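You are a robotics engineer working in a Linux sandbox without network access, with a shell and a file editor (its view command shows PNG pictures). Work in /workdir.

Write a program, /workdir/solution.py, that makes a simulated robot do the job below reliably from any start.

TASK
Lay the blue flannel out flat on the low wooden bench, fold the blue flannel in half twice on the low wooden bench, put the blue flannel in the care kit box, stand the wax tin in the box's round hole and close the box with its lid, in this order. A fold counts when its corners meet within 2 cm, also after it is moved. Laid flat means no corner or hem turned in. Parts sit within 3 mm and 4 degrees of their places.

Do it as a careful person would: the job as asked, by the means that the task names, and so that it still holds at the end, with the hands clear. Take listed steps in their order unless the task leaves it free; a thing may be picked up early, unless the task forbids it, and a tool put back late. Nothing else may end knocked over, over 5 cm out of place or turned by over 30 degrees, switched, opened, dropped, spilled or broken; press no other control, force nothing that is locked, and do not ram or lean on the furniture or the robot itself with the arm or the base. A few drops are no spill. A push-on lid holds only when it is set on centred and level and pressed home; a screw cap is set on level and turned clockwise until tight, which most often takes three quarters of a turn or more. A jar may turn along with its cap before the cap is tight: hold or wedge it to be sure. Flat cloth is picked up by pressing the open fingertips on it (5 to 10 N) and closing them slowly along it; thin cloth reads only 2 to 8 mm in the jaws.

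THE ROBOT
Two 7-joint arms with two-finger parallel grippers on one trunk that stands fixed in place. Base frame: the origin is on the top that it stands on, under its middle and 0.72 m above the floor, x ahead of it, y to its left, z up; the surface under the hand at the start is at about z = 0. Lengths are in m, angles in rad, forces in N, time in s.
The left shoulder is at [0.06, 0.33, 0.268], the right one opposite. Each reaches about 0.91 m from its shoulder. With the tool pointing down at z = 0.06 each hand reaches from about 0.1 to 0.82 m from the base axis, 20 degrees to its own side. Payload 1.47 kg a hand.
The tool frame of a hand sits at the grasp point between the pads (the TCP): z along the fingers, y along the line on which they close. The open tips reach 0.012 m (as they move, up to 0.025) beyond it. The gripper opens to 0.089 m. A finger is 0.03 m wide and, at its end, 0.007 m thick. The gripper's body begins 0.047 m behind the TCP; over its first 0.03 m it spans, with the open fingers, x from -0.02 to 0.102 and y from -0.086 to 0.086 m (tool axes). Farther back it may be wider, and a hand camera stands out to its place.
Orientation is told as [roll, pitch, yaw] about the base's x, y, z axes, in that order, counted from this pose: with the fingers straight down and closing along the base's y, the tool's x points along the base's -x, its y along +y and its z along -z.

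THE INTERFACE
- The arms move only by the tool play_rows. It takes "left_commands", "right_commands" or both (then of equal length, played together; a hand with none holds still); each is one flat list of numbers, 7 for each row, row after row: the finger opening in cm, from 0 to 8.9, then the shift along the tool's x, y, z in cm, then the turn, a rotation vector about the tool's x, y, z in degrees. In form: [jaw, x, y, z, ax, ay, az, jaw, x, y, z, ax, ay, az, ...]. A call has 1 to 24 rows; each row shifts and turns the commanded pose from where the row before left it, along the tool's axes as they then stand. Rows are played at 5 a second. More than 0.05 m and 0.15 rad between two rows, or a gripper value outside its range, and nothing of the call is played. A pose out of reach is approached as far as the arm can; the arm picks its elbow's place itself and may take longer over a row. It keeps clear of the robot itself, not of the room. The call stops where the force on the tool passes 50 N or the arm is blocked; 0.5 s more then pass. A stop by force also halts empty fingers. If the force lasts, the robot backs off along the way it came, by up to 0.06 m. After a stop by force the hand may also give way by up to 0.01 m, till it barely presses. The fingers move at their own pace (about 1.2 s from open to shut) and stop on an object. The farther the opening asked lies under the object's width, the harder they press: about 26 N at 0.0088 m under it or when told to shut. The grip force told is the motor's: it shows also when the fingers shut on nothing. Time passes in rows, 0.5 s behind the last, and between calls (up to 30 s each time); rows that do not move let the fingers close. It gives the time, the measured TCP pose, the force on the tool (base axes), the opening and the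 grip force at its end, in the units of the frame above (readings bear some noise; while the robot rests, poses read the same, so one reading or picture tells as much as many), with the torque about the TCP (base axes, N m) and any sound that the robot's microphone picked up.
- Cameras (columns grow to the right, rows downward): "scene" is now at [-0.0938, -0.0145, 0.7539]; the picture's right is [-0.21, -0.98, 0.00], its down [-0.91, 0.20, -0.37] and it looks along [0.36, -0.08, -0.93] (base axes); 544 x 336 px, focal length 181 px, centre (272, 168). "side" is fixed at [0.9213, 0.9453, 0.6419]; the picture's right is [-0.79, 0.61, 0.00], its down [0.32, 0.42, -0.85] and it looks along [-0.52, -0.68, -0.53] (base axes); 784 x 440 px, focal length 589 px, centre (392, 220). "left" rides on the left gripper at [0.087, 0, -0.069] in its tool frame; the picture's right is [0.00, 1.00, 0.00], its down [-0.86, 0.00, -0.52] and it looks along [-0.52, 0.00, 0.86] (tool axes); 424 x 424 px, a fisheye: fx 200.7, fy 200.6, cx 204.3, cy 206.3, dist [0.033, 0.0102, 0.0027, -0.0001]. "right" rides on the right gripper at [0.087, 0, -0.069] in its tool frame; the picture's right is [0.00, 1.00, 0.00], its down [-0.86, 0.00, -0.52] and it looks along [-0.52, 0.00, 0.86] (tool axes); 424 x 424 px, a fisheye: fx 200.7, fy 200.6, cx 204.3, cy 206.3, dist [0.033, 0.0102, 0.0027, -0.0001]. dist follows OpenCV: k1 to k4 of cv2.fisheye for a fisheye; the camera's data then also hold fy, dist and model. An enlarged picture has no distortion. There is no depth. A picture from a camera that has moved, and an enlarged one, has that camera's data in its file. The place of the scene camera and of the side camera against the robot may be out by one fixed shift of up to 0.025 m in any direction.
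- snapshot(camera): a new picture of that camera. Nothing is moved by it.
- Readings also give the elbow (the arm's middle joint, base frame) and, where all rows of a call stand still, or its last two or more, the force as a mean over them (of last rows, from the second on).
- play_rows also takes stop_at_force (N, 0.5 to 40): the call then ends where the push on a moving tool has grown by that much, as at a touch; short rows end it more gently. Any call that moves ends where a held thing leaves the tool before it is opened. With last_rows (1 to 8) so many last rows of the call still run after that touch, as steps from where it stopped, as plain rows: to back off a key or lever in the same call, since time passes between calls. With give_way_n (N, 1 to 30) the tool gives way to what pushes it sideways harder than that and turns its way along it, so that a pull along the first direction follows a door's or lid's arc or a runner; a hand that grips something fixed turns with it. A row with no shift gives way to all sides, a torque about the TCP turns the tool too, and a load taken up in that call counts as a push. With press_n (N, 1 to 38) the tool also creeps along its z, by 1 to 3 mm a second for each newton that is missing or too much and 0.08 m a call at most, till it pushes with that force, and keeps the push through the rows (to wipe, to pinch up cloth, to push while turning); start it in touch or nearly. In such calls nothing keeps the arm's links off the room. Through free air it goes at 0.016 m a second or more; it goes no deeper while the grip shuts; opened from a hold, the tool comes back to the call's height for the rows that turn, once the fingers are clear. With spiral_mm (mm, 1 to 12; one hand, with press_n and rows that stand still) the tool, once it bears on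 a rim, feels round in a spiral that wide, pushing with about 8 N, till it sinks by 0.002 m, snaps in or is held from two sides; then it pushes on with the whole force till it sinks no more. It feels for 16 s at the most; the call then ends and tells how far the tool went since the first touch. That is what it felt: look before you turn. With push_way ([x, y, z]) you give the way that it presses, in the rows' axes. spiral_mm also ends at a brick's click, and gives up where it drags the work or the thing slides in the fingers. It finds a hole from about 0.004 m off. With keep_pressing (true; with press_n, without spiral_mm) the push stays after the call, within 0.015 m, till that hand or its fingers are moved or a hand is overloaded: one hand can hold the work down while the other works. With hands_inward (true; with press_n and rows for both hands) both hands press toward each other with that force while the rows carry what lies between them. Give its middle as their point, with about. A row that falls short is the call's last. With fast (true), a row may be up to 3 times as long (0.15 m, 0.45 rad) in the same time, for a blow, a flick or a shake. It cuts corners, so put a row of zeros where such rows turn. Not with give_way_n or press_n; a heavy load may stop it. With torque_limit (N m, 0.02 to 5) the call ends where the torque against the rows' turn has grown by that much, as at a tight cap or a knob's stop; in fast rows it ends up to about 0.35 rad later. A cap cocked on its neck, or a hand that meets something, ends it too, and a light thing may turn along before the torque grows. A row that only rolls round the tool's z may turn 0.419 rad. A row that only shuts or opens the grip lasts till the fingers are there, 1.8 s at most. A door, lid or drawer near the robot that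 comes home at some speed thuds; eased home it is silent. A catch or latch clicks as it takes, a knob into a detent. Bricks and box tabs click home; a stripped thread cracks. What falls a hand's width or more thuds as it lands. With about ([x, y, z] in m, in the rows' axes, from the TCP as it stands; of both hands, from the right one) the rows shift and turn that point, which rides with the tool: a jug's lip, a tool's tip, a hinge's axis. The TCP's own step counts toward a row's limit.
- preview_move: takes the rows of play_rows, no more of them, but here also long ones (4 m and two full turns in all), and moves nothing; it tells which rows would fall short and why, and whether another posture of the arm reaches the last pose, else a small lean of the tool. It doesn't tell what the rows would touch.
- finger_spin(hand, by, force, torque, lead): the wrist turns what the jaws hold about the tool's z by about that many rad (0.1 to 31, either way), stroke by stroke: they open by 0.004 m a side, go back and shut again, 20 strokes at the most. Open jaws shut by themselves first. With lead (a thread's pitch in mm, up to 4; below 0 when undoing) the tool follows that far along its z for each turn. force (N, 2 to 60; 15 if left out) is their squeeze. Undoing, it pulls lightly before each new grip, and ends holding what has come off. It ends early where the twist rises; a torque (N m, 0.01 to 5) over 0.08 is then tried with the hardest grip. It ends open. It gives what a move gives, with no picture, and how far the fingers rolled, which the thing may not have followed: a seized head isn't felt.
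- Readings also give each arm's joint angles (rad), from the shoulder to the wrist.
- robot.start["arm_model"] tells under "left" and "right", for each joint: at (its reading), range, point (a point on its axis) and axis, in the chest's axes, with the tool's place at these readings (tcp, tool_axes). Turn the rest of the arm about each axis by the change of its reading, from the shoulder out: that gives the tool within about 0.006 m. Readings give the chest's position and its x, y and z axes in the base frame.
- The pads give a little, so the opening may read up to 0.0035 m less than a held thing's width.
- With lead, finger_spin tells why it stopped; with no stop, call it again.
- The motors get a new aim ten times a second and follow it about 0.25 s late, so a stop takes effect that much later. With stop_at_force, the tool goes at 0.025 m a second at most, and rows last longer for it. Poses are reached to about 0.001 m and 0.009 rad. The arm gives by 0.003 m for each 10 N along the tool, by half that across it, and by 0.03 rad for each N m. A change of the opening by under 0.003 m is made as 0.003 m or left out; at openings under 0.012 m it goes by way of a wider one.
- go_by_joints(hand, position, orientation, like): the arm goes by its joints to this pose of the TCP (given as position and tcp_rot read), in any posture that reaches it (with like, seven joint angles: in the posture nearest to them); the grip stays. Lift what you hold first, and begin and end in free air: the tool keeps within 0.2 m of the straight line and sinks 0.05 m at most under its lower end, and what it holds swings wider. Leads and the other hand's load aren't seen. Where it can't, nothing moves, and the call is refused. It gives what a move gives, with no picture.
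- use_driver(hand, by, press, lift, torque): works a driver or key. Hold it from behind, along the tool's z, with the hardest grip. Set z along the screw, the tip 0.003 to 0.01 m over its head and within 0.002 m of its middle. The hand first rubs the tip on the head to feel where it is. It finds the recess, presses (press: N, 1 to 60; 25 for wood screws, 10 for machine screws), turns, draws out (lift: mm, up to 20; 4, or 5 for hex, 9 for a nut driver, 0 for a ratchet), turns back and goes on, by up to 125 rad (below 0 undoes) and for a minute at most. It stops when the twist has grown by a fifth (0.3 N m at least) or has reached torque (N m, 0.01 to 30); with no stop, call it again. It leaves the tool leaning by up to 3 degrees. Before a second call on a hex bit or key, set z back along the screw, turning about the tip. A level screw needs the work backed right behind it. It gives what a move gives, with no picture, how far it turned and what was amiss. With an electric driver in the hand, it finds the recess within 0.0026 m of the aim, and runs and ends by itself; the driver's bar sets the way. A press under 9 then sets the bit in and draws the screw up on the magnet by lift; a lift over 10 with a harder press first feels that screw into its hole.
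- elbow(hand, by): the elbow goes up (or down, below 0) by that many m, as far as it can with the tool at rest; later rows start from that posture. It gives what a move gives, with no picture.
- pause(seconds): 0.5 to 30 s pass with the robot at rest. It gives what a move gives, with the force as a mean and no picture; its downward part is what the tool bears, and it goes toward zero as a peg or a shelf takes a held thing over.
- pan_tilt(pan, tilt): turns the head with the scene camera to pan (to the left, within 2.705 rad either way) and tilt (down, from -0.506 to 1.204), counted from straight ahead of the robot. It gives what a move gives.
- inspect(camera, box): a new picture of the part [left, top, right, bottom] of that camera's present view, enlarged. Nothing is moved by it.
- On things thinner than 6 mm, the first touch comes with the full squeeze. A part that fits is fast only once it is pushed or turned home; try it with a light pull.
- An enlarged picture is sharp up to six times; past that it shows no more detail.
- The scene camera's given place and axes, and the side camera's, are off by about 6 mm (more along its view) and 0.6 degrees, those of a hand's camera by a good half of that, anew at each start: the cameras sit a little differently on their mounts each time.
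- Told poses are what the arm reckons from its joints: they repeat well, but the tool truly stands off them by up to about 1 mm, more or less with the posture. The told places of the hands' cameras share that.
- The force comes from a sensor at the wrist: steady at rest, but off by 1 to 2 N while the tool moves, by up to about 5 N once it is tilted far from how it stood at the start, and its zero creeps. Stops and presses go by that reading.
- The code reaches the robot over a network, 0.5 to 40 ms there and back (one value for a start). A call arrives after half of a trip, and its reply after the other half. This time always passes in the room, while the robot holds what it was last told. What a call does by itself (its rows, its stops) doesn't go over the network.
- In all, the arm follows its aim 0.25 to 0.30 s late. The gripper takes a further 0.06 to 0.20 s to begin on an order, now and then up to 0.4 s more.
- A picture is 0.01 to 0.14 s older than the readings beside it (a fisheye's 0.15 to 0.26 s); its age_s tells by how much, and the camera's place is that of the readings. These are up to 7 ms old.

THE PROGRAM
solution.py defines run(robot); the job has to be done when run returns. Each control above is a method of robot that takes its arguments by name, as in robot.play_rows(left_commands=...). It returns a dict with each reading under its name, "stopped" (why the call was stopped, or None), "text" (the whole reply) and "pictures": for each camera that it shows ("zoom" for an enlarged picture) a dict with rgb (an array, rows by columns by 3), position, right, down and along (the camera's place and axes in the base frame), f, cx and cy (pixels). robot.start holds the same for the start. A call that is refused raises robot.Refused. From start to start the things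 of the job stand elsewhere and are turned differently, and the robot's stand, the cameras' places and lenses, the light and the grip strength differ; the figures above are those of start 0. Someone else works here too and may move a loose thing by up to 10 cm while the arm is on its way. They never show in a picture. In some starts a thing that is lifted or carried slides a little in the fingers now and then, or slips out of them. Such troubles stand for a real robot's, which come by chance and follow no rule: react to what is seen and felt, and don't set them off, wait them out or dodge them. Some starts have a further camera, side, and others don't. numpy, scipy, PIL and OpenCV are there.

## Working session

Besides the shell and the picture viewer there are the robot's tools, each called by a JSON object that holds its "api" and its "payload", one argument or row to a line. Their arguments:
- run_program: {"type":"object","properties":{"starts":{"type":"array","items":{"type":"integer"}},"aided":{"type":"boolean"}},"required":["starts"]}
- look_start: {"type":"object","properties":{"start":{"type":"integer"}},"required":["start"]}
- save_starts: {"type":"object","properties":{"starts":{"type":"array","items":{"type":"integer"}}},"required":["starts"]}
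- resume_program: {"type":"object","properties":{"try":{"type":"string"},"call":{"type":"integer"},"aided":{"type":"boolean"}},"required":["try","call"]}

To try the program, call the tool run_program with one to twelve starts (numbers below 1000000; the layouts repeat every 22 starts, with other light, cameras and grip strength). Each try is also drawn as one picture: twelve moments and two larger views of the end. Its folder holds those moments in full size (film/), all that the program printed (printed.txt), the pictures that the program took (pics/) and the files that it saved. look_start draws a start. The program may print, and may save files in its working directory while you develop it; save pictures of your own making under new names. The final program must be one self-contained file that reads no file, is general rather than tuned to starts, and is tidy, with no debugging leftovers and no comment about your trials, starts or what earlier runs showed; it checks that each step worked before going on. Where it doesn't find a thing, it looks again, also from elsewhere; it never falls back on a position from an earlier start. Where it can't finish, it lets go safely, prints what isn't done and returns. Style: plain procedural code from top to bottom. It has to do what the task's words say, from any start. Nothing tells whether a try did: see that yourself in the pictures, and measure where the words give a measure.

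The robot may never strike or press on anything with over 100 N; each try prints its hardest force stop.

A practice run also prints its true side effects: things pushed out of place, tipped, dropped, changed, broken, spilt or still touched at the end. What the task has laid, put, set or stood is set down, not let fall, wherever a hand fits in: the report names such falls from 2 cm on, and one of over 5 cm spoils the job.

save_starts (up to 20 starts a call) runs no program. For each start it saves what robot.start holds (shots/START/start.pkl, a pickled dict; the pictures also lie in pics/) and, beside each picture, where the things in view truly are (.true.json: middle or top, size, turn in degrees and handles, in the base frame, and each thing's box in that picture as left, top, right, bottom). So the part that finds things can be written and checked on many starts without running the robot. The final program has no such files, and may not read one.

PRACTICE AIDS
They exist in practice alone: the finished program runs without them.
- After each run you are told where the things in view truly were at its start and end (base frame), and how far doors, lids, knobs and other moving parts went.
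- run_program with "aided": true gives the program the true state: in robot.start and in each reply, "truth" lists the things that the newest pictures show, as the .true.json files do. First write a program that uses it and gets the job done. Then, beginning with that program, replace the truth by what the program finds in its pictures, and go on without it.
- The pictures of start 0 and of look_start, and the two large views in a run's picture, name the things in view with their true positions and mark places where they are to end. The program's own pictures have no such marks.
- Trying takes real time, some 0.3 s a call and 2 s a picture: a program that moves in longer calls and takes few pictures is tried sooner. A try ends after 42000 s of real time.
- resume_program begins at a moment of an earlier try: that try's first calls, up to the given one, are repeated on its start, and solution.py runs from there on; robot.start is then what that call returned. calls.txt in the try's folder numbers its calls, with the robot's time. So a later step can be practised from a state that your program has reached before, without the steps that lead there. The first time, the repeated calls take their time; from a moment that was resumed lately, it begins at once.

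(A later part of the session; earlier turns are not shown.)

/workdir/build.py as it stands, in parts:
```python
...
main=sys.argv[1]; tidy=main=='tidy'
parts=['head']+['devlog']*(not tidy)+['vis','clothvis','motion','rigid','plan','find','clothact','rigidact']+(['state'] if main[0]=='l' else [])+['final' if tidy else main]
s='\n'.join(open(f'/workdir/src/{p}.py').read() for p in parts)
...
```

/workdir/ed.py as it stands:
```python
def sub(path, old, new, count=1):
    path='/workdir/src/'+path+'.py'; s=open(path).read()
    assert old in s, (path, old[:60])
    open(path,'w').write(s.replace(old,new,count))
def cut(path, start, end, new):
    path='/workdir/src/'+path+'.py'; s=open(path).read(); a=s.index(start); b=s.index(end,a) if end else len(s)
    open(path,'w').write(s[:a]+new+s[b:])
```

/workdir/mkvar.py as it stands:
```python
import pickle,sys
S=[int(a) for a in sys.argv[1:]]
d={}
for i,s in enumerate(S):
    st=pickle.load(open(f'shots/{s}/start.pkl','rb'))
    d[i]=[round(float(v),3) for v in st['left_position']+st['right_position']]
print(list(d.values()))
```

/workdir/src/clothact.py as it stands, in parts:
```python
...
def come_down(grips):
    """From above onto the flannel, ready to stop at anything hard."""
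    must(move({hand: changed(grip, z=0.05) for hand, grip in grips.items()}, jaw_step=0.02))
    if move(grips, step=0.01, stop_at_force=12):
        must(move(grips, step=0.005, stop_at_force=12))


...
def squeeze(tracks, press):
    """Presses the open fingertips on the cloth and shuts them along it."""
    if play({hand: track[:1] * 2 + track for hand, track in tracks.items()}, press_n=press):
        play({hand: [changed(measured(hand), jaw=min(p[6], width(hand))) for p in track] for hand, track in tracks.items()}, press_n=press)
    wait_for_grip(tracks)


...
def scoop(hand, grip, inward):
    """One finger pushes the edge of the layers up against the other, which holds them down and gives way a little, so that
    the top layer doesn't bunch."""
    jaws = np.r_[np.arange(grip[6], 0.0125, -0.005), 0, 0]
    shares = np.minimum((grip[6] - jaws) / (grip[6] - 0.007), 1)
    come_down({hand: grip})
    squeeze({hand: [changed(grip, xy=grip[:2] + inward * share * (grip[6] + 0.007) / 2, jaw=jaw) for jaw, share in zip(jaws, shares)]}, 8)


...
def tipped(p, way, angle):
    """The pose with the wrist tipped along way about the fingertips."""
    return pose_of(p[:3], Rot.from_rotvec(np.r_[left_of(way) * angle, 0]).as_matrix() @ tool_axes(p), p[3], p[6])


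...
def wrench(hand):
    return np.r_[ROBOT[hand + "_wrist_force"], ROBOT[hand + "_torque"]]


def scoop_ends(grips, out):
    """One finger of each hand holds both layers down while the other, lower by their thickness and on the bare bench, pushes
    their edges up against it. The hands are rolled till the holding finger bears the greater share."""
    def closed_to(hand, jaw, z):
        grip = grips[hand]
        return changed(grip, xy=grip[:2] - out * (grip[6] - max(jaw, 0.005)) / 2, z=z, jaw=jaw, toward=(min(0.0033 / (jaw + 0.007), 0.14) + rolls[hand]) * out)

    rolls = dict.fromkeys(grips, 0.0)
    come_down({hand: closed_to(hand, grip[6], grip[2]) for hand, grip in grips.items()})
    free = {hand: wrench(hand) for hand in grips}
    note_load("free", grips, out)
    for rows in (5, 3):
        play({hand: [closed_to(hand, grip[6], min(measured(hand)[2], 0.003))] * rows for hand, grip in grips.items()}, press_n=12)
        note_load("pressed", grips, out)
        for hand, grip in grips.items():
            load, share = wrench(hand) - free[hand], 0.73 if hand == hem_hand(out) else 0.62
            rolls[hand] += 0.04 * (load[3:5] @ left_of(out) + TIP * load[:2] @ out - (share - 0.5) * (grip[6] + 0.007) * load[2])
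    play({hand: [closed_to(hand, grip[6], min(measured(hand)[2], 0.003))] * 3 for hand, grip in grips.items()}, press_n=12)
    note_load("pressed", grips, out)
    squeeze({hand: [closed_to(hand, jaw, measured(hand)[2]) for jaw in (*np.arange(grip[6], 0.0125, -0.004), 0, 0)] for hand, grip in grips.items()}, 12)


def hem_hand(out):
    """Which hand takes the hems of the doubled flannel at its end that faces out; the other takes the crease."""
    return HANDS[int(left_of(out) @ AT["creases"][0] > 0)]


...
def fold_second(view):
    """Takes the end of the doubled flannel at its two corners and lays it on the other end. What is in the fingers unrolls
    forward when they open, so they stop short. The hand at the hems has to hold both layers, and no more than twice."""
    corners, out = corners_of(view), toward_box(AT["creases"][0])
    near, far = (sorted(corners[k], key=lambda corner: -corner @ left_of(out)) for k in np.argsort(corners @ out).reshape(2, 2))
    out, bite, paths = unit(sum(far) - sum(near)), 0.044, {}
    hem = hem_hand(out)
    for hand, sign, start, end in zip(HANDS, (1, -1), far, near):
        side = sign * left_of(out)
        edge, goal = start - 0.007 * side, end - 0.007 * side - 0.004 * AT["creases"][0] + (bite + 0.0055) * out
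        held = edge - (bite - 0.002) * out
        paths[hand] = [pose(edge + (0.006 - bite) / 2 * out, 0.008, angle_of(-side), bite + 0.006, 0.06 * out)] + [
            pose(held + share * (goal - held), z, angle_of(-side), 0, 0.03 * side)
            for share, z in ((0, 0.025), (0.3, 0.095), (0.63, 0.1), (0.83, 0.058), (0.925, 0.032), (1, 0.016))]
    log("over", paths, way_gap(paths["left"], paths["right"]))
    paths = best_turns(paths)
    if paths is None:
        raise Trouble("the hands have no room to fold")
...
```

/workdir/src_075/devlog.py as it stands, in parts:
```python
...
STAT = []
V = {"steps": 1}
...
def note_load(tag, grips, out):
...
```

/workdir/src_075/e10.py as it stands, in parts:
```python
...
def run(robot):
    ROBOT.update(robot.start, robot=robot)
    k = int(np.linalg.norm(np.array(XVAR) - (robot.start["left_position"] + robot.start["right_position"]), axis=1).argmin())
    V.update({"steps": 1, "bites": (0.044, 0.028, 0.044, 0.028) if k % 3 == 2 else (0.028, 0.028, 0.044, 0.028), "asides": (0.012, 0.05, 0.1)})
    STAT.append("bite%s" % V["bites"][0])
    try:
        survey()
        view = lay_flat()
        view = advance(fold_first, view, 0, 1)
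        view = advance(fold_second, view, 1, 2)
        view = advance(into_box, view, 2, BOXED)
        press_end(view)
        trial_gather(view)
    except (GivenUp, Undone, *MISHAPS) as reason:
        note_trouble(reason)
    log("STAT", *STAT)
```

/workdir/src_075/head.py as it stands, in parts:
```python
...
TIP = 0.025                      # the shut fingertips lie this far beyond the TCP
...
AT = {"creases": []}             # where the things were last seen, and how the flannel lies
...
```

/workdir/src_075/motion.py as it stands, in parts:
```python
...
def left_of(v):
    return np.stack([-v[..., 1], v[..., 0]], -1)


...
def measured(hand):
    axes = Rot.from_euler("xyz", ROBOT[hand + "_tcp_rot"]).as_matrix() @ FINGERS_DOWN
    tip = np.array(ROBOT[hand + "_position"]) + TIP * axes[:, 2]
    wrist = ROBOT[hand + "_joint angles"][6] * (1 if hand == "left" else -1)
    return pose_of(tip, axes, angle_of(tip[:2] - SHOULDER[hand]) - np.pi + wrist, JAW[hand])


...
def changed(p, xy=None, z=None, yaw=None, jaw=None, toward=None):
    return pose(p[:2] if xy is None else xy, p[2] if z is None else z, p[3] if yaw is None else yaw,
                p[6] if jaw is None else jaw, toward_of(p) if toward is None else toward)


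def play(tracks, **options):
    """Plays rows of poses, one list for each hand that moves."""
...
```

{"api": "run_program", "payload": {
  "starts": [4,26,48]
}}

```text
start 4: the program ran to its end; ended at 35 s after 23 calls; force stops 0; side effects: none; picture: runs/077_start4/film.png
truly, at the start (base frame, m): blue flannel middle [0.422, 0.048, 0.018], its own corners [[0.391, -0.03, 0.001], [0.489, 0.018, 0.002], [0.463, 0.152, 0.001], [0.304, 0.021, 0.003]], 30% lying open; low wooden bench top [0.297, 0.17, 0.0], turned 45.0 degrees; care kit box inside top [0.711, 0.23, 0.005], turned 45.0 degrees; red wax tin middle [0.112, -0.02, 0.016], turned 52.0 degrees; maple box lid middle [0.215, -0.185, 0.018], turned 138.0 degrees
truly, at the end (base frame, m): blue flannel middle [0.422, 0.048, 0.018], its own corners [[0.391, -0.03, 0.001], [0.489, 0.018, 0.002], [0.463, 0.152, 0.001], [0.304, 0.021, 0.003]], 30% lying open; low wooden bench top [0.297, 0.17, 0.0], turned 45.0 degrees; care kit box inside top [0.711, 0.23, 0.005], turned 45.0 degrees; red wax tin middle [0.112, -0.02, 0.016], turned 52.0 degrees; maple box lid middle [0.215, -0.185, 0.018], turned 138.0 degrees; care kit box middle [0.686, 0.254, 0.022], turned 45.0 degrees; maple neck middle [0.516, 0.192, -0.222], turned 45.0 degrees; neck parts board middle [0.364, 0.187, -0.247], turned 45.0 degrees; tuner nut middle [0.237, -0.117, -0.247], turned 45.0 degrees; black tuner washer middle [0.198, -0.156, -0.242], turned 45.0 degrees; tuner nut middle [0.194, -0.074, -0.247], turned 45.0 degrees
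free           | l x0.05 z8.50 lean0.0020 Fz0.0 Fo0.0 tq0.000 sh0.50 | r x-0.34 z7.70 lean0.0000 Fz0.0 Fo0.0 tq0.000 sh0.50
pressed        | l x1.85 z-2.30 lean-0.0020 Fz8.9 Fo-1.1 tq0.061 sh0.57 | r x2.15 z-1.40 lean-0.0050 Fz11.2 Fo-1.6 tq0.288 sh0.89
noop           | l x1.58 z-2.40 lean0.0000 Fz10.9 Fo-1.0 tq0.087 sh0.60 | r x2.04 z-0.80 lean0.0000 Fz12.9 Fo-3.1 tq0.215 sh0.69
noop           | l x1.53 z-2.30 lean-0.0070 Fz8.7 Fo-1.0 tq0.039 sh0.53 | r x3.45 z-1.60 lean-0.0050 Fz15.4 Fo-3.8 tq0.312 sh0.75
roll-.005      | l x0.51 z-1.60 lean-0.0040 Fz-0.5 Fo-0.2 tq-0.029 sh-0.09 | r x3.24 z-2.00 lean-0.0090 Fz1.2 Fo-1.1 tq0.002 sh0.15
roll-.005      | l x1.08 z-2.40 lean-0.0070 Fz12.7 Fo-3.1 tq0.461 sh1.03 | r x5.01 z-2.10 lean-0.0050 Fz11.0 Fo-2.6 tq0.414 sh1.06
roll+.01       | l x2.04 z-2.20 lean-0.0020 Fz13.7 Fo-2.0 tq0.214 sh0.71 | r x5.03 z-2.20 lean-0.0020 Fz12.4 Fo-3.0 tq0.303 sh0.83
roll+.01       | l x1.97 z-4.20 lean0.0050 Fz10.7 Fo-1.7 tq0.076 sh0.56 | r x5.97 z-2.60 lean0.0000 Fz11.9 Fo-0.8 tq0.102 sh0.62
roll-.01       | l x1.79 z-1.50 lean0.0070 Fz1.3 Fo-0.8 tq-0.007 sh0.13 | r x5.44 z-1.40 lean-0.0050 Fz1.9 Fo-0.8 tq0.036 sh0.66
in 2mm         | l x2.40 z-2.10 lean0.0030 Fz11.2 Fo-0.9 tq0.088 sh0.60 | r x5.80 z-2.20 lean-0.0030 Fz12.6 Fo-2.6 tq0.303 sh0.83
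noop           | l x2.26 z-1.80 lean0.0050 Fz1.7 Fo-0.9 tq-0.034 sh-0.09 | r x4.42 z-1.80 lean0.0020 Fz-0.2 Fo0.1 tq0.003 sh0.61
out 2mm        | l x3.92 z-2.30 lean0.0100 Fz13.1 Fo-5.3 tq0.253 sh0.67 | r x9.95 z-1.30 lean0.0000 Fz13.9 Fo-2.8 tq0.162 sh0.62
up             | l x-0.26 z45.70 lean-0.0080 Fz-0.3 Fo0.0 tq0.000 sh0.50 | r x-3.01 z42.40 lean0.0000 Fz-0.1 Fo0.0 tq0.007 sh0.64
free           | l x0.65 z7.90 lean0.0140 Fz0.0 Fo0.0 tq0.000 sh0.50 | r x-0.21 z8.50 lean0.0160 Fz0.0 Fo0.0 tq0.000 sh0.50
pressed        | l x1.74 z-2.30 lean0.0100 Fz11.8 Fo-1.4 tq0.083 sh0.57 | r x3.18 z-2.70 lean0.0020 Fz11.3 Fo-0.3 tq-0.020 sh0.46
abs            | l x1.52 z-1.90 lean0.0110 Fz1.7 Fo-0.9 tq0.003 sh0.31 | r x2.74 z-1.80 lean0.0030 Fz-0.4 Fo-0.3 tq-0.044 sh-0.41
abs            | l x2.25 z-2.30 lean0.0110 Fz13.2 Fo-1.1 tq0.202 sh0.73 | r x4.87 z-2.80 lean0.0070 Fz11.9 Fo1.6 tq-0.147 sh0.34
abs            | l x2.15 z-1.90 lean0.0110 Fz2.1 Fo-0.9 tq-0.034 sh0.03 | r x5.14 z-1.50 lean0.0030 Fz-0.2 Fo-0.2 tq-0.036 sh-0.24
up             | l x0.07 z49.80 lean0.0000 Fz0.1 Fo0.4 tq0.054 sh1.60 | r x-0.24 z50.10 lean0.0020 Fz-0.6 Fo-0.6 tq-0.073 sh-1.03

start 26: the program ran to its end; ended at 38 s after 23 calls; force stops 0; side effects: none; picture: runs/077_start26/film.png
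truly, at the start (base frame, m): blue flannel middle [0.422, 0.048, 0.018], its own corners [[0.391, -0.03, 0.001], [0.489, 0.018, 0.002], [0.463, 0.152, 0.001], [0.304, 0.021, 0.003]], 30% lying open; low wooden bench top [0.297, 0.17, 0.0], turned 45.0 degrees; care kit box inside top [0.711, 0.23, 0.005], turned 45.0 degrees; red wax tin middle [0.112, -0.02, 0.016], turned 52.0 degrees; maple box lid middle [0.215, -0.185, 0.018], turned 138.0 degrees; care kit box middle [0.686, 0.254, 0.022], turned 45.0 degrees
truly, at the end (base frame, m): blue flannel middle [0.422, 0.048, 0.018], its own corners [[0.391, -0.03, 0.001], [0.489, 0.018, 0.002], [0.463, 0.152, 0.001], [0.304, 0.021, 0.003]], 30% lying open; low wooden bench top [0.297, 0.17, 0.0], turned 45.0 degrees; care kit box inside top [0.711, 0.23, 0.005], turned 45.0 degrees; red wax tin middle [0.112, -0.02, 0.016], turned 52.0 degrees; maple box lid middle [0.215, -0.185, 0.018], turned 138.0 degrees; care kit box middle [0.686, 0.254, 0.022], turned 45.0 degrees; maple neck middle [0.516, 0.192, -0.222], turned 45.0 degrees; neck parts board middle [0.364, 0.187, -0.247], turned 45.0 degrees; tuner nut middle [0.237, -0.117, -0.247], turned 45.0 degrees; black tuner washer middle [0.198, -0.156, -0.242], turned 45.0 degrees; tuner nut middle [0.194, -0.074, -0.247], turned 45.0 degrees; sunburst guitar body middle [0.313, 0.159, -0.331], turned 45.0 degrees; body parts board middle [0.311, 0.155, -0.365], turned 45.0 degrees
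free           | l x-0.17 z7.00 lean0.0000 Fz0.0 Fo0.0 tq0.000 sh0.50 | r x-0.73 z7.10 lean0.0000 Fz0.0 Fo0.0 tq0.000 sh0.50
pressed        | l x2.02 z-2.50 lean-0.0020 Fz9.5 Fo-0.6 tq0.214 sh0.87 | r x3.66 z-2.70 lean-0.0020 Fz10.6 Fo-2.0 tq0.133 sh0.64
noop           | l x1.92 z-2.60 lean-0.0020 Fz11.2 Fo-1.0 tq0.199 sh0.77 | r x3.52 z-2.50 lean-0.0050 Fz15.0 Fo-3.1 tq0.283 sh0.74
noop           | l x1.97 z-2.10 lean0.0000 Fz0.9 Fo0.2 tq0.095 sh2.24 | r x3.10 z-1.90 lean0.0000 Fz0.1 Fo-0.5 tq-0.061 sh-0.77
roll-.005      | l x2.87 z-2.00 lean0.0000 Fz14.4 Fo-5.2 tq0.671 sh1.16 | r x5.24 z-2.50 lean-0.0020 Fz12.4 Fo-2.7 tq0.249 sh0.76
roll-.005      | l x2.77 z-2.20 lean-0.0050 Fz15.7 Fo-4.2 tq0.640 sh1.10 | r x4.56 z-2.00 lean-0.0070 Fz15.2 Fo-5.8 tq0.485 sh0.90
roll+.01       | l x3.65 z-1.70 lean-0.0030 Fz12.7 Fo-1.6 tq0.199 sh0.72 | r x4.92 z-2.10 lean0.0000 Fz8.6 Fo-0.6 tq0.024 sh0.52
roll+.01       | l x4.78 z-2.10 lean-0.0000 Fz17.1 Fo-0.2 tq0.319 sh0.82 | r x6.64 z-2.10 lean0.0020 Fz9.8 Fo0.5 tq-0.068 sh0.40
roll-.01       | l x2.72 z-1.50 lean0.0000 Fz1.0 Fo1.0 tq0.117 sh2.99 | r x6.14 z-1.90 lean-0.0090 Fz2.3 Fo-0.3 tq0.060 sh0.91
in 2mm         | l x2.48 z-2.60 lean-0.0010 Fz12.3 Fo-1.2 tq0.267 sh0.84 | r x5.53 z-2.40 lean-0.0050 Fz12.9 Fo-2.8 tq0.303 sh0.82
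noop           | l x2.09 z-1.80 lean0.0000 Fz12.5 Fo-1.9 tq0.301 sh0.86 | r x5.53 z-2.40 lean-0.0050 Fz11.1 Fo-1.7 tq0.259 sh0.84
out 2mm        | l x2.79 z-2.10 lean0.0030 Fz13.8 Fo-4.4 tq0.303 sh0.75 | r x6.55 z-2.30 lean-0.0020 Fz11.8 Fo-3.1 tq0.376 sh0.94
up             | l x-0.16 z32.60 lean-0.0050 Fz-0.3 Fo0.6 tq0.097 sh2.48 | r x0.20 z31.10 lean-0.0090 Fz0.0 Fo-0.9 tq-0.117 sh-1.92
free           | l x-0.45 z8.00 lean0.0140 Fz0.0 Fo0.0 tq0.000 sh0.50 | r x0.49 z7.50 lean0.0190 Fz0.0 Fo0.0 tq0.000 sh0.50
pressed        | l x3.03 z-2.80 lean0.0090 Fz9.6 Fo0.6 tq-0.094 sh0.35 | r x3.61 z-1.60 lean0.0050 Fz12.3 Fo-1.1 tq0.039 sh0.52
abs            | l x1.99 z-2.90 lean0.0070 Fz11.4 Fo1.6 tq-0.306 sh0.09 | r x2.03 z-2.90 lean0.0050 Fz13.2 Fo0.4 tq-0.025 sh0.48
abs            | l x1.23 z-1.70 lean0.0090 Fz-0.6 Fo-0.3 tq-0.061 sh-0.68 | r x-0.40 z-1.90 lean0.0110 Fz2.5 Fo-1.0 tq-0.041 sh0.04
abs            | l x2.89 z-3.80 lean0.0040 Fz10.9 Fo0.5 tq-0.028 sh0.47 | r x2.93 z-3.20 lean0.0090 Fz11.4 Fo-0.2 tq0.048 sh0.57
up             | l x-1.15 z18.50 lean0.0140 Fz-0.3 Fo-0.2 tq-0.031 sh-0.12 | r x-0.84 z17.70 lean0.0170 Fz0.6 Fo-0.0 tq0.010 sh0.65

start 48: the program ran to its end; ended at 36 s after 23 calls; force stops 0; side effects: none; picture: runs/077_start48/film.png
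truly, at the start (base frame, m): blue flannel middle [0.422, 0.048, 0.018], its own corners [[0.391, -0.03, 0.001], [0.489, 0.018, 0.002], [0.463, 0.152, 0.001], [0.304, 0.021, 0.003]], 30% lying open; low wooden bench top [0.297, 0.17, 0.0], turned 45.0 degrees; care kit box inside top [0.711, 0.23, 0.005], turned 45.0 degrees; red wax tin middle [0.112, -0.02, 0.016], turned 52.0 degrees; maple box lid middle [0.215, -0.185, 0.018], turned 138.0 degrees; care kit box middle [0.686, 0.254, 0.022], turned 45.0 degrees
truly, at the end (base frame, m): blue flannel middle [0.422, 0.048, 0.018], its own corners [[0.391, -0.03, 0.001], [0.489, 0.018, 0.002], [0.463, 0.152, 0.001], [0.304, 0.021, 0.003]], 30% lying open; low wooden bench top [0.297, 0.17, 0.0], turned 45.0 degrees; care kit box inside top [0.711, 0.23, 0.005], turned 45.0 degrees; red wax tin middle [0.112, -0.02, 0.016], turned 52.0 degrees; maple box lid middle [0.215, -0.185, 0.018], turned 138.0 degrees; care kit box middle [0.686, 0.254, 0.022], turned 45.0 degrees
free           | l x0.08 z8.50 lean-0.0020 Fz0.0 Fo0.0 tq0.000 sh0.50 | r x0.15 z7.00 lean-0.0000 Fz0.0 Fo0.0 tq0.000 sh0.50
pressed        | l x2.65 z-1.60 lean-0.0040 Fz7.5 Fo0.9 tq-0.048 sh0.44 | r x2.55 z-2.20 lean-0.0050 Fz10.9 Fo-1.3 tq0.104 sh0.61
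noop           | l x2.55 z-1.60 lean-0.0000 Fz12.3 Fo-0.4 tq0.134 sh0.68 | r x2.45 z-2.30 lean-0.0050 Fz12.1 Fo-1.5 tq0.135 sh0.64
noop           | l x2.55 z-1.60 lean-0.0000 Fz12.1 Fo-0.4 tq0.122 sh0.66 | r x2.45 z-2.30 lean-0.0050 Fz12.2 Fo-1.5 tq0.130 sh0.63
roll-.005      | l x2.58 z-1.80 lean-0.0020 Fz-0.3 Fo-0.2 tq-0.026 sh-0.04 | r x2.55 z-1.80 lean-0.0050 Fz2.0 Fo-0.4 tq0.063 sh0.96
roll-.005      | l x3.86 z-2.30 lean-0.0040 Fz12.5 Fo-2.2 tq0.301 sh0.85 | r x4.29 z-2.10 lean-0.0050 Fz12.0 Fo-2.1 tq0.412 sh1.03
roll+.01       | l x4.83 z-2.20 lean0.0030 Fz12.9 Fo-2.0 tq0.049 sh0.50 | r x4.36 z-2.10 lean-0.0030 Fz13.0 Fo-2.6 tq0.339 sh0.87
roll+.01       | l x5.19 z-2.30 lean0.0050 Fz12.1 Fo-1.8 tq-0.041 sh0.38 | r x6.76 z-2.00 lean-0.0030 Fz14.0 Fo-1.3 tq0.114 sh0.60
roll-.01       | l x4.93 z-2.10 lean0.0030 Fz10.6 Fo-0.9 tq0.122 sh0.66 | r x4.92 z-1.70 lean-0.0070 Fz14.8 Fo-3.5 tq0.339 sh0.80
in 2mm         | l x4.61 z-1.80 lean0.0050 Fz1.3 Fo-1.0 tq-0.029 sh-0.21 | r x4.80 z-1.70 lean-0.0030 Fz0.2 Fo-0.1 tq0.002 sh0.51
noop           | l x6.60 z-2.40 lean-0.0000 Fz11.5 Fo-1.6 tq0.197 sh0.74 | r x7.83 z-2.40 lean-0.0050 Fz12.1 Fo-1.6 tq0.189 sh0.72
out 2mm        | l x6.46 z-2.00 lean0.0020 Fz1.8 Fo-1.2 tq-0.034 sh-0.11 | r x7.01 z-1.80 lean0.0000 Fz0.0 Fo0.0 tq0.000 sh0.52
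up             | l x-0.53 z49.30 lean-0.0000 Fz-0.6 Fo-0.3 tq-0.034 sh-0.22 | r x0.30 z50.90 lean-0.0050 Fz0.0 Fo0.4 tq0.061 sh1.75
free           | l x-0.25 z7.30 lean0.0140 Fz0.0 Fo0.0 tq0.000 sh0.50 | r x-0.33 z7.80 lean0.0170 Fz0.0 Fo0.0 tq0.000 sh0.50
pressed        | l x3.22 z-1.70 lean0.0050 Fz9.1 Fo0.9 tq-0.159 sh0.23 | r x3.39 z-1.40 lean0.0040 Fz11.9 Fo-0.4 tq-0.030 sh0.44
abs            | l x2.74 z-1.40 lean0.0070 Fz12.9 Fo2.4 tq-0.409 sh0.02 | r x2.23 z-2.50 lean0.0050 Fz11.0 Fo1.9 tq-0.245 sh0.18
abs            | l x-0.13 z-1.90 lean0.0090 Fz11.7 Fo1.7 tq-0.454 sh-0.12 | r x1.72 z-1.20 lean0.0030 Fz12.4 Fo2.6 tq-0.475 sh-0.08
abs            | l x0.55 z-2.00 lean0.0190 Fz12.1 Fo2.4 tq-0.459 sh-0.08 | r x-0.37 z-1.80 lean0.0160 Fz12.6 Fo2.4 tq-0.483 sh-0.09
up             | l x-6.14 z42.81 lean0.0230 Fz-0.5 Fo-0.4 tq-0.036 sh-0.31 | r x-6.36 z41.71 lean0.0330 Fz-0.3 Fo-0.6 tq-0.085 sh-1.24
```

```bash
cd /workdir; cat runs/077_start*/printed.txt
```

```text
free           | l x-0.17 z7.00 lean0.0000 Fz0.0 Fo0.0 tq0.000 sh0.50 | r x-0.73 z7.10 lean0.0000 Fz0.0 Fo0.0 tq0.000 sh0.50
pressed        | l x2.02 z-2.50 lean-0.0020 Fz9.5 Fo-0.6 tq0.214 sh0.87 | r x3.66 z-2.70 lean-0.0020 Fz10.6 Fo-2.0 tq0.133 sh0.64
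noop           | l x1.92 z-2.60 lean-0.0020 Fz11.2 Fo-1.0 tq0.199 sh0.77 | r x3.52 z-2.50 lean-0.0050 Fz15.0 Fo-3.1 tq0.283 sh0.74
noop           | l x1.97 z-2.10 lean0.0000 Fz0.9 Fo0.2 tq0.095 sh2.24 | r x3.10 z-1.90 lean0.0000 Fz0.1 Fo-0.5 tq-0.061 sh-0.77
roll-.005      | l x2.87 z-2.00 lean0.0000 Fz14.4 Fo-5.2 tq0.671 sh1.16 | r x5.24 z-2.50 lean-0.0020 Fz12.4 Fo-2.7 tq0.249 sh0.76
roll-.005      | l x2.77 z-2.20 lean-0.0050 Fz15.7 Fo-4.2 tq0.640 sh1.10 | r x4.56 z-2.00 lean-0.0070 Fz15.2 Fo-5.8 tq0.485 sh0.90
roll+.01       | l x3.65 z-1.70 lean-0.0030 Fz12.7 Fo-1.6 tq0.199 sh0.72 | r x4.92 z-2.10 lean0.0000 Fz8.6 Fo-0.6 tq0.024 sh0.52
roll+.01       | l x4.78 z-2.10 lean-0.0000 Fz17.1 Fo-0.2 tq0.319 sh0.82 | r x6.64 z-2.10 lean0.0020 Fz9.8 Fo0.5 tq-0.068 sh0.40
roll-.01       | l x2.72 z-1.50 lean0.0000 Fz1.0 Fo1.0 tq0.117 sh2.99 | r x6.14 z-1.90 lean-0.0090 Fz2.3 Fo-0.3 tq0.060 sh0.91
in 2mm         | l x2.48 z-2.60 lean-0.0010 Fz12.3 Fo-1.2 tq0.267 sh0.84 | r x5.53 z-2.40 lean-0.0050 Fz12.9 Fo-2.8 tq0.303 sh0.82
noop           | l x2.09 z-1.80 lean0.0000 Fz12.5 Fo-1.9 tq0.301 sh0.86 | r x5.53 z-2.40 lean-0.0050 Fz11.1 Fo-1.7 tq0.259 sh0.84
out 2mm        | l x2.79 z-2.10 lean0.0030 Fz13.8 Fo-4.4 tq0.303 sh0.75 | r x6.55 z-2.30 lean-0.0020 Fz11.8 Fo-3.1 tq0.376 sh0.94
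up             | l x-0.16 z32.60 lean-0.0050 Fz-0.3 Fo0.6 tq0.097 sh2.48 | r x0.20 z31.10 lean-0.0090 Fz0.0 Fo-0.9 tq-0.117 sh-1.92
free           | l x-0.45 z8.00 lean0.0140 Fz0.0 Fo0.0 tq0.000 sh0.50 | r x0.49 z7.50 lean0.0190 Fz0.0 Fo0.0 tq0.000 sh0.50
pressed        | l x3.03 z-2.80 lean0.0090 Fz9.6 Fo0.6 tq-0.094 sh0.35 | r x3.61 z-1.60 lean0.0050 Fz12.3 Fo-1.1 tq0.039 sh0.52
abs            | l x1.99 z-2.90 lean0.0070 Fz11.4 Fo1.6 tq-0.306 sh0.09 | r x2.03 z-2.90 lean0.0050 Fz13.2 Fo0.4 tq-0.025 sh0.48
abs            | l x1.23 z-1.70 lean0.0090 Fz-0.6 Fo-0.3 tq-0.061 sh-0.68 | r x-0.40 z-1.90 lean0.0110 Fz2.5 Fo-1.0 tq-0.041 sh0.04
abs            | l x2.89 z-3.80 lean0.0040 Fz10.9 Fo0.5 tq-0.028 sh0.47 | r x2.93 z-3.20 lean0.0090 Fz11.4 Fo-0.2 tq0.048 sh0.57
up             | l x-1.15 z18.50 lean0.0140 Fz-0.3 Fo-0.2 tq-0.031 sh-0.12 | r x-0.84 z17.70 lean0.0170 Fz0.6 Fo-0.0 tq0.010 sh0.65
free           | l x0.05 z8.50 lean0.0020 Fz0.0 Fo0.0 tq0.000 sh0.50 | r x-0.34 z7.70 lean0.0000 Fz0.0 Fo0.0 tq0.000 sh0.50
pressed        | l x1.85 z-2.30 lean-0.0020 Fz8.9 Fo-1.1 tq0.061 sh0.57 | r x2.15 z-1.40 lean-0.0050 Fz11.2 Fo-1.6 tq0.288 sh0.89
noop           | l x1.58 z-2.40 lean0.0000 Fz10.9 Fo-1.0 tq0.087 sh0.60 | r x2.04 z-0.80 lean0.0000 Fz12.9 Fo-3.1 tq0.215 sh0.69
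noop           | l x1.53 z-2.30 lean-0.0070 Fz8.7 Fo-1.0 tq0.039 sh0.53 | r x3.45 z-1.60 lean-0.0050 Fz15.4 Fo-3.8 tq0.312 sh0.75
roll-.005      | l x0.51 z-1.60 lean-0.0040 Fz-0.5 Fo-0.2 tq-0.029 sh-0.09 | r x3.24 z-2.00 lean-0.0090 Fz1.2 Fo-1.1 tq0.002 sh0.15
roll-.005      | l x1.08 z-2.40 lean-0.0070 Fz12.7 Fo-3.1 tq0.461 sh1.03 | r x5.01 z-2.10 lean-0.0050 Fz11.0 Fo-2.6 tq0.414 sh1.06
roll+.01       | l x2.04 z-2.20 lean-0.0020 Fz13.7 Fo-2.0 tq0.214 sh0.71 | r x5.03 z-2.20 lean-0.0020 Fz12.4 Fo-3.0 tq0.303 sh0.83
roll+.01       | l x1.97 z-4.20 lean0.0050 Fz10.7 Fo-1.7 tq0.076 sh0.56 | r x5.97 z-2.60 lean0.0000 Fz11.9 Fo-0.8 tq0.102 sh0.62
roll-.01       | l x1.79 z-1.50 lean0.0070 Fz1.3 Fo-0.8 tq-0.007 sh0.13 | r x5.44 z-1.40 lean-0.0050 Fz1.9 Fo-0.8 tq0.036 sh0.66
in 2mm         | l x2.40 z-2.10 lean0.0030 Fz11.2 Fo-0.9 tq0.088 sh0.60 | r x5.80 z-2.20 lean-0.0030 Fz12.6 Fo-2.6 tq0.303 sh0.83
noop           | l x2.26 z-1.80 lean0.0050 Fz1.7 Fo-0.9 tq-0.034 sh-0.09 | r x4.42 z-1.80 lean0.0020 Fz-0.2 Fo0.1 tq0.003 sh0.61
out 2mm        | l x3.92 z-2.30 lean0.0100 Fz13.1 Fo-5.3 tq0.253 sh0.67 | r x9.95 z-1.30 lean0.0000 Fz13.9 Fo-2.8 tq0.162 sh0.62
up             | l x-0.26 z45.70 lean-0.0080 Fz-0.3 Fo0.0 tq0.000 sh0.50 | r x-3.01 z42.40 lean0.0000 Fz-0.1 Fo0.0 tq0.007 sh0.64
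free           | l x0.65 z7.90 lean0.0140 Fz0.0 Fo0.0 tq0.000 sh0.50 | r x-0.21 z8.50 lean0.0160 Fz0.0 Fo0.0 tq0.000 sh0.50
pressed        | l x1.74 z-2.30 lean0.0100 Fz11.8 Fo-1.4 tq0.083 sh0.57 | r x3.18 z-2.70 lean0.0020 Fz11.3 Fo-0.3 tq-0.020 sh0.46
abs            | l x1.52 z-1.90 lean0.0110 Fz1.7 Fo-0.9 tq0.003 sh0.31 | r x2.74 z-1.80 lean0.0030 Fz-0.4 Fo-0.3 tq-0.044 sh-0.41
abs            | l x2.25 z-2.30 lean0.0110 Fz13.2 Fo-1.1 tq0.202 sh0.73 | r x4.87 z-2.80 lean0.0070 Fz11.9 Fo1.6 tq-0.147 sh0.34
abs            | l x2.15 z-1.90 lean0.0110 Fz2.1 Fo-0.9 tq-0.034 sh0.03 | r x5.14 z-1.50 lean0.0030 Fz-0.2 Fo-0.2 tq-0.036 sh-0.24
up             | l x0.07 z49.80 lean0.0000 Fz0.1 Fo0.4 tq0.054 sh1.60 | r x-0.24 z50.10 lean0.0020 Fz-0.6 Fo-0.6 tq-0.073 sh-1.03
free           | l x0.08 z8.50 lean-0.0020 Fz0.0 Fo0.0 tq0.000 sh0.50 | r x0.15 z7.00 lean-0.0000 Fz0.0 Fo0.0 tq0.000 sh0.50
pressed        | l x2.65 z-1.60 lean-0.0040 Fz7.5 Fo0.9 tq-0.048 sh0.44 | r x2.55 z-2.20 lean-0.0050 Fz10.9 Fo-1.3 tq0.104 sh0.61
noop           | l x2.55 z-1.60 lean-0.0000 Fz12.3 Fo-0.4 tq0.134 sh0.68 | r x2.45 z-2.30 lean-0.0050 Fz12.1 Fo-1.5 tq0.135 sh0.64
noop           | l x2.55 z-1.60 lean-0.0000 Fz12.1 Fo-0.4 tq0.122 sh0.66 | r x2.45 z-2.30 lean-0.0050 Fz12.2 Fo-1.5 tq0.130 sh0.63
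roll-.005      | l x2.58 z-1.80 lean-0.0020 Fz-0.3 Fo-0.2 tq-0.026 sh-0.04 | r x2.55 z-1.80 lean-0.0050 Fz2.0 Fo-0.4 tq0.063 sh0.96
roll-.005      | l x3.86 z-2.30 lean-0.0040 Fz12.5 Fo-2.2 tq0.301 sh0.85 | r x4.29 z-2.10 lean-0.0050 Fz12.0 Fo-2.1 tq0.412 sh1.03
roll+.01       | l x4.83 z-2.20 lean0.0030 Fz12.9 Fo-2.0 tq0.049 sh0.50 | r x4.36 z-2.10 lean-0.0030 Fz13.0 Fo-2.6 tq0.339 sh0.87
roll+.01       | l x5.19 z-2.30 lean0.0050 Fz12.1 Fo-1.8 tq-0.041 sh0.38 | r x6.76 z-2.00 lean-0.0030 Fz14.0 Fo-1.3 tq0.114 sh0.60
roll-.01       | l x4.93 z-2.10 lean0.0030 Fz10.6 Fo-0.9 tq0.122 sh0.66 | r x4.92 z-1.70 lean-0.0070 Fz14.8 Fo-3.5 tq0.339 sh0.80
in 2mm         | l x4.61 z-1.80 lean0.0050 Fz1.3 Fo-1.0 tq-0.029 sh-0.21 | r x4.80 z-1.70 lean-0.0030 Fz0.2 Fo-0.1 tq0.002 sh0.51
noop           | l x6.60 z-2.40 lean-0.0000 Fz11.5 Fo-1.6 tq0.197 sh0.74 | r x7.83 z-2.40 lean-0.0050 Fz12.1 Fo-1.6 tq0.189 sh0.72
out 2mm        | l x6.46 z-2.00 lean0.0020 Fz1.8 Fo-1.2 tq-0.034 sh-0.11 | r x7.01 z-1.80 lean0.0000 Fz0.0 Fo0.0 tq0.000 sh0.52
up             | l x-0.53 z49.30 lean-0.0000 Fz-0.6 Fo-0.3 tq-0.034 sh-0.22 | r x0.30 z50.90 lean-0.0050 Fz0.0 Fo0.4 tq0.061 sh1.75
free           | l x-0.25 z7.30 lean0.0140 Fz0.0 Fo0.0 tq0.000 sh0.50 | r x-0.33 z7.80 lean0.0170 Fz0.0 Fo0.0 tq0.000 sh0.50
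pressed        | l x3.22 z-1.70 lean0.0050 Fz9.1 Fo0.9 tq-0.159 sh0.23 | r x3.39 z-1.40 lean0.0040 Fz11.9 Fo-0.4 tq-0.030 sh0.44
abs            | l x2.74 z-1.40 lean0.0070 Fz12.9 Fo2.4 tq-0.409 sh0.02 | r x2.23 z-2.50 lean0.0050 Fz11.0 Fo1.9 tq-0.245 sh0.18
abs            | l x-0.13 z-1.90 lean0.0090 Fz11.7 Fo1.7 tq-0.454 sh-0.12 | r x1.72 z-1.20 lean0.0030 Fz12.4 Fo2.6 tq-0.475 sh-0.08
abs            | l x0.55 z-2.00 lean0.0190 Fz12.1 Fo2.4 tq-0.459 sh-0.08 | r x-0.37 z-1.80 lean0.0160 Fz12.6 Fo2.4 tq-0.483 sh-0.09
up             | l x-6.14 z42.81 lean0.0230 Fz-0.5 Fo-0.4 tq-0.036 sh-0.31 | r x-6.36 z41.71 lean0.0330 Fz-0.3 Fo-0.6 tq-0.085 sh-1.24
```

```bash
cd /workdir && cat > /tmp/p.py <<'EOF'
from ed import *
cut('clothact','def scoop_ends(','def hem_hand(','''def scoop_ends(grips, out):
    """One finger of each hand holds both layers down while the other, lower by their thickness and on the bare bench, pushes
    their edges up against it. The hands are rolled first to share the push out: loose hems curl under too heavy a finger."""
    def closed_to(grip, jaw):
        return changed(grip, xy=grip[:2] - out * (grip[6] - max(jaw, 0.005)) / 2, jaw=jaw, toward=min(0.0033 / (jaw + 0.007), 0.14) * out)

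    starts, tracks = {hand: closed_to(grip, grip[6]) for hand, grip in grips.items()}, {}
    come_down(starts)
    free = {hand: wrench(hand) for hand in grips}
    note_load("free", grips, out)
    play({hand: [changed(start, z=0.003)] * 5 for hand, start in starts.items()}, press_n=12)
    note_load("pressed", grips, out)
    for hand, grip in grips.items():
        load, share = wrench(hand) - free[hand], V.get("share", 0.68) if hand == hem_hand(out) else 0.5
        twist = load[3:5] @ left_of(out) + TIP * load[:2] @ out - (share - 0.5) * (grip[6] + 0.007) * load[2]
        pressed = tipped(measured(hand), out, 0.04 * twist)
        tracks[hand] = [pressed + closed_to(grip, jaw) - starts[hand] for jaw in (*np.arange(grip[6], 0.0125, -0.004), 0, 0)]
    squeeze(tracks, 12)


''')
sub('clothact','- 0.004 * AT["creases"][0] + (bite + 0.0055) * out','- V.get("aside", 0.004) * AT["creases"][0] + (bite + 0.004) * out')
sub('clothact','inward * share * (grip[6] + 0.007) / 2','inward * share * ((grip[6] - 0.007) / 2 + V.get("give", 0.007))')
sub('e10','''    try:
''','''    k = int(np.linalg.norm(np.array(XVAR) - (robot.start["left_position"] + robot.start["right_position"]), axis=1).argmin())
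    V.update(aside=(0, 0.004)[k % 2], give=(0.007, 0.012)[k // 2 % 2], share=(0.6, 0.68, 0.76)[k // 4])
    STAT.append("aside%(aside)s give%(give)s share%(share)s" % V)
    try:
''')
EOF
PYTHONPATH=. python3 /tmp/p.py && python3 build.py final 520 && timeout 250 python3 mock.py 1 2>&1 | tail -14 | cut -c1-250
```

```text
 129s s0 a1.02 D17/17 [296 296 296 296] o0.99 z10: l4.0/r4.0 sym147,147,-149,-149 l4.0/r4.0 
 154s s1 a0.51 [0 0] o0.99 z10: hem l axis16 far-297 l(z1.3 Fz0.0 Fo0.0 inner0.50) r(z1.3 Fz0.0 Fo0.0 inner0.50) l4.0/r4.0 
    lifted w4.0/4.0 top10 0(-296 -0 z0) 1(-0 -0 z0) 2(-0 -0 z0) 3(-296 -0 z0) l4.0/r4.0 
    down w4.0/4.0 top10 0(-296 -0 z0) 1(-0 -0 z0) 2(-0 -0 z0) 3(-296 -0 z0) 
    released w24.0/24.0 top10 0(-296 -0 z0) 1(-0 -0 z0) 2(-0 -0 z0) 3(-296 -0 z0) 
    left w53.0/53.0 top10 0(-296 -0 z0) 1(-0 -0 z0) 2(-0 -0 z0) 3(-296 -0 z0) 
 183s s2 a0.26 [148 148 150 150] o0.99 z10: L150 0(-74 75 z0) 1(74 75 z0) 2(74 -75 z0) 3(-74 -75 z0) l4.0 
    scooped w4.0 top10 0(-74 75 z0) 1(74 75 z0) 2(74 -75 z0) 3(-74 -75 z0) 
    lifted w4.0 top10 0(-74 75 z0) 1(74 75 z0) 2(74 -75 z0) 3(-74 -75 z0) 
 205s s3 a0.24 [150 150 150 150] o0.99 z10: L145 0(-75 75 z0) 1(75 75 z0) 2(75 -75 z0) 3(-75 -75 z0) 
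    pressed w4.0 top10 0(-75 75 z0) 1(75 75 z0) 2(75 -75 z0) 3(-75 -75 z0) @215
 l51.0 held x0.4 z-13.0 s1.16/1.49 touch-0.0 top18.0 tin off1.4 0(-75 75 z0) 1(75 75 z0) 2(75 -75 z0) 3(-75 -75 z0) @247
 lid z10.4 t0.1 l20.0 held x-0.1 z0.1 a0.0 s1.00 touch0.0 lid z48.3 t0.1 top48.0 pressed48.0 @286
```

{"api": "save_starts", "payload": {
  "starts": [242,243,246,247,251,253,255,256,259,260,261,263]
}}

```text
shots/242: start.pkl, pics/000_scene.true.json, pics/000_right.true.json, pics/000_left.true.json, pics/000_side.true.json
shots/243: start.pkl, pics/000_scene.true.json, pics/000_right.true.json, pics/000_left.true.json, pics/000_side.true.json
shots/246: start.pkl, pics/000_scene.true.json, pics/000_right.true.json, pics/000_left.true.json, pics/000_side.true.json
shots/247: start.pkl, pics/000_scene.true.json, pics/000_right.true.json, pics/000_left.true.json, pics/000_side.true.json
shots/251: start.pkl, pics/000_scene.true.json, pics/000_right.true.json, pics/000_left.true.json, pics/000_side.true.json
shots/253: start.pkl, pics/000_scene.true.json, pics/000_right.true.json, pics/000_left.true.json, pics/000_side.true.json
shots/255: start.pkl, pics/000_scene.true.json, pics/000_right.true.json, pics/000_left.true.json, pics/000_side.true.json
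shots/256: start.pkl, pics/000_scene.true.json, pics/000_right.true.json, pics/000_left.true.json, pics/000_side.true.json
shots/259: start.pkl, pics/000_scene.true.json, pics/000_right.true.json, pics/000_left.true.json, pics/000_side.true.json
shots/260: start.pkl, pics/000_scene.true.json, pics/000_right.true.json, pics/000_left.true.json, pics/000_side.true.json
shots/261: start.pkl, pics/000_scene.true.json, pics/000_right.true.json, pics/000_left.true.json, pics/000_side.true.json
shots/263: start.pkl, pics/000_scene.true.json, pics/000_right.true.json, pics/000_left.true.json, pics/000_side.true.json
```

```bash
cd /workdir && VAR="$(python3 mkvar.py 242 243 246 247 251 253 255 256 259 260 261 263)" python3 build.py e10 235 && tail -18 solution.py | cut -c1-200 && cp -r src src_078
```

```text
def run(robot):
    ROBOT.update(robot.start, robot=robot)
    k = int(np.linalg.norm(np.array([[0.34, 0.411, 0.349, 0.463, -0.01, 0.323], [0.37, 0.38, 0.337, 0.39, 0.033, 0.284], [0.438, 0.469, 0.297, 0.39, 0.03, 0.3], [0.349, 0.538, 0.353, 0.463, 0.004, 0.3
    V.update(aside=(0, 0.004)[k % 2], give=(0.007, 0.012)[k // 2 % 2], share=(0.6, 0.68, 0.76)[k // 4])
    STAT.append("aside%(aside)s give%(give)s share%(share)s" % V)
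    try:
        survey()
        view = lay_flat()
        view = advance(fold_first, view, 0, 1)
        view = advance(fold_second, view, 1, 2)
        view = advance(into_box, view, 2, BOXED)
        press_end(view)
    except (GivenUp, Undone, *MISHAPS) as reason:
        note_trouble(reason)
    log("STAT", *STAT)
```

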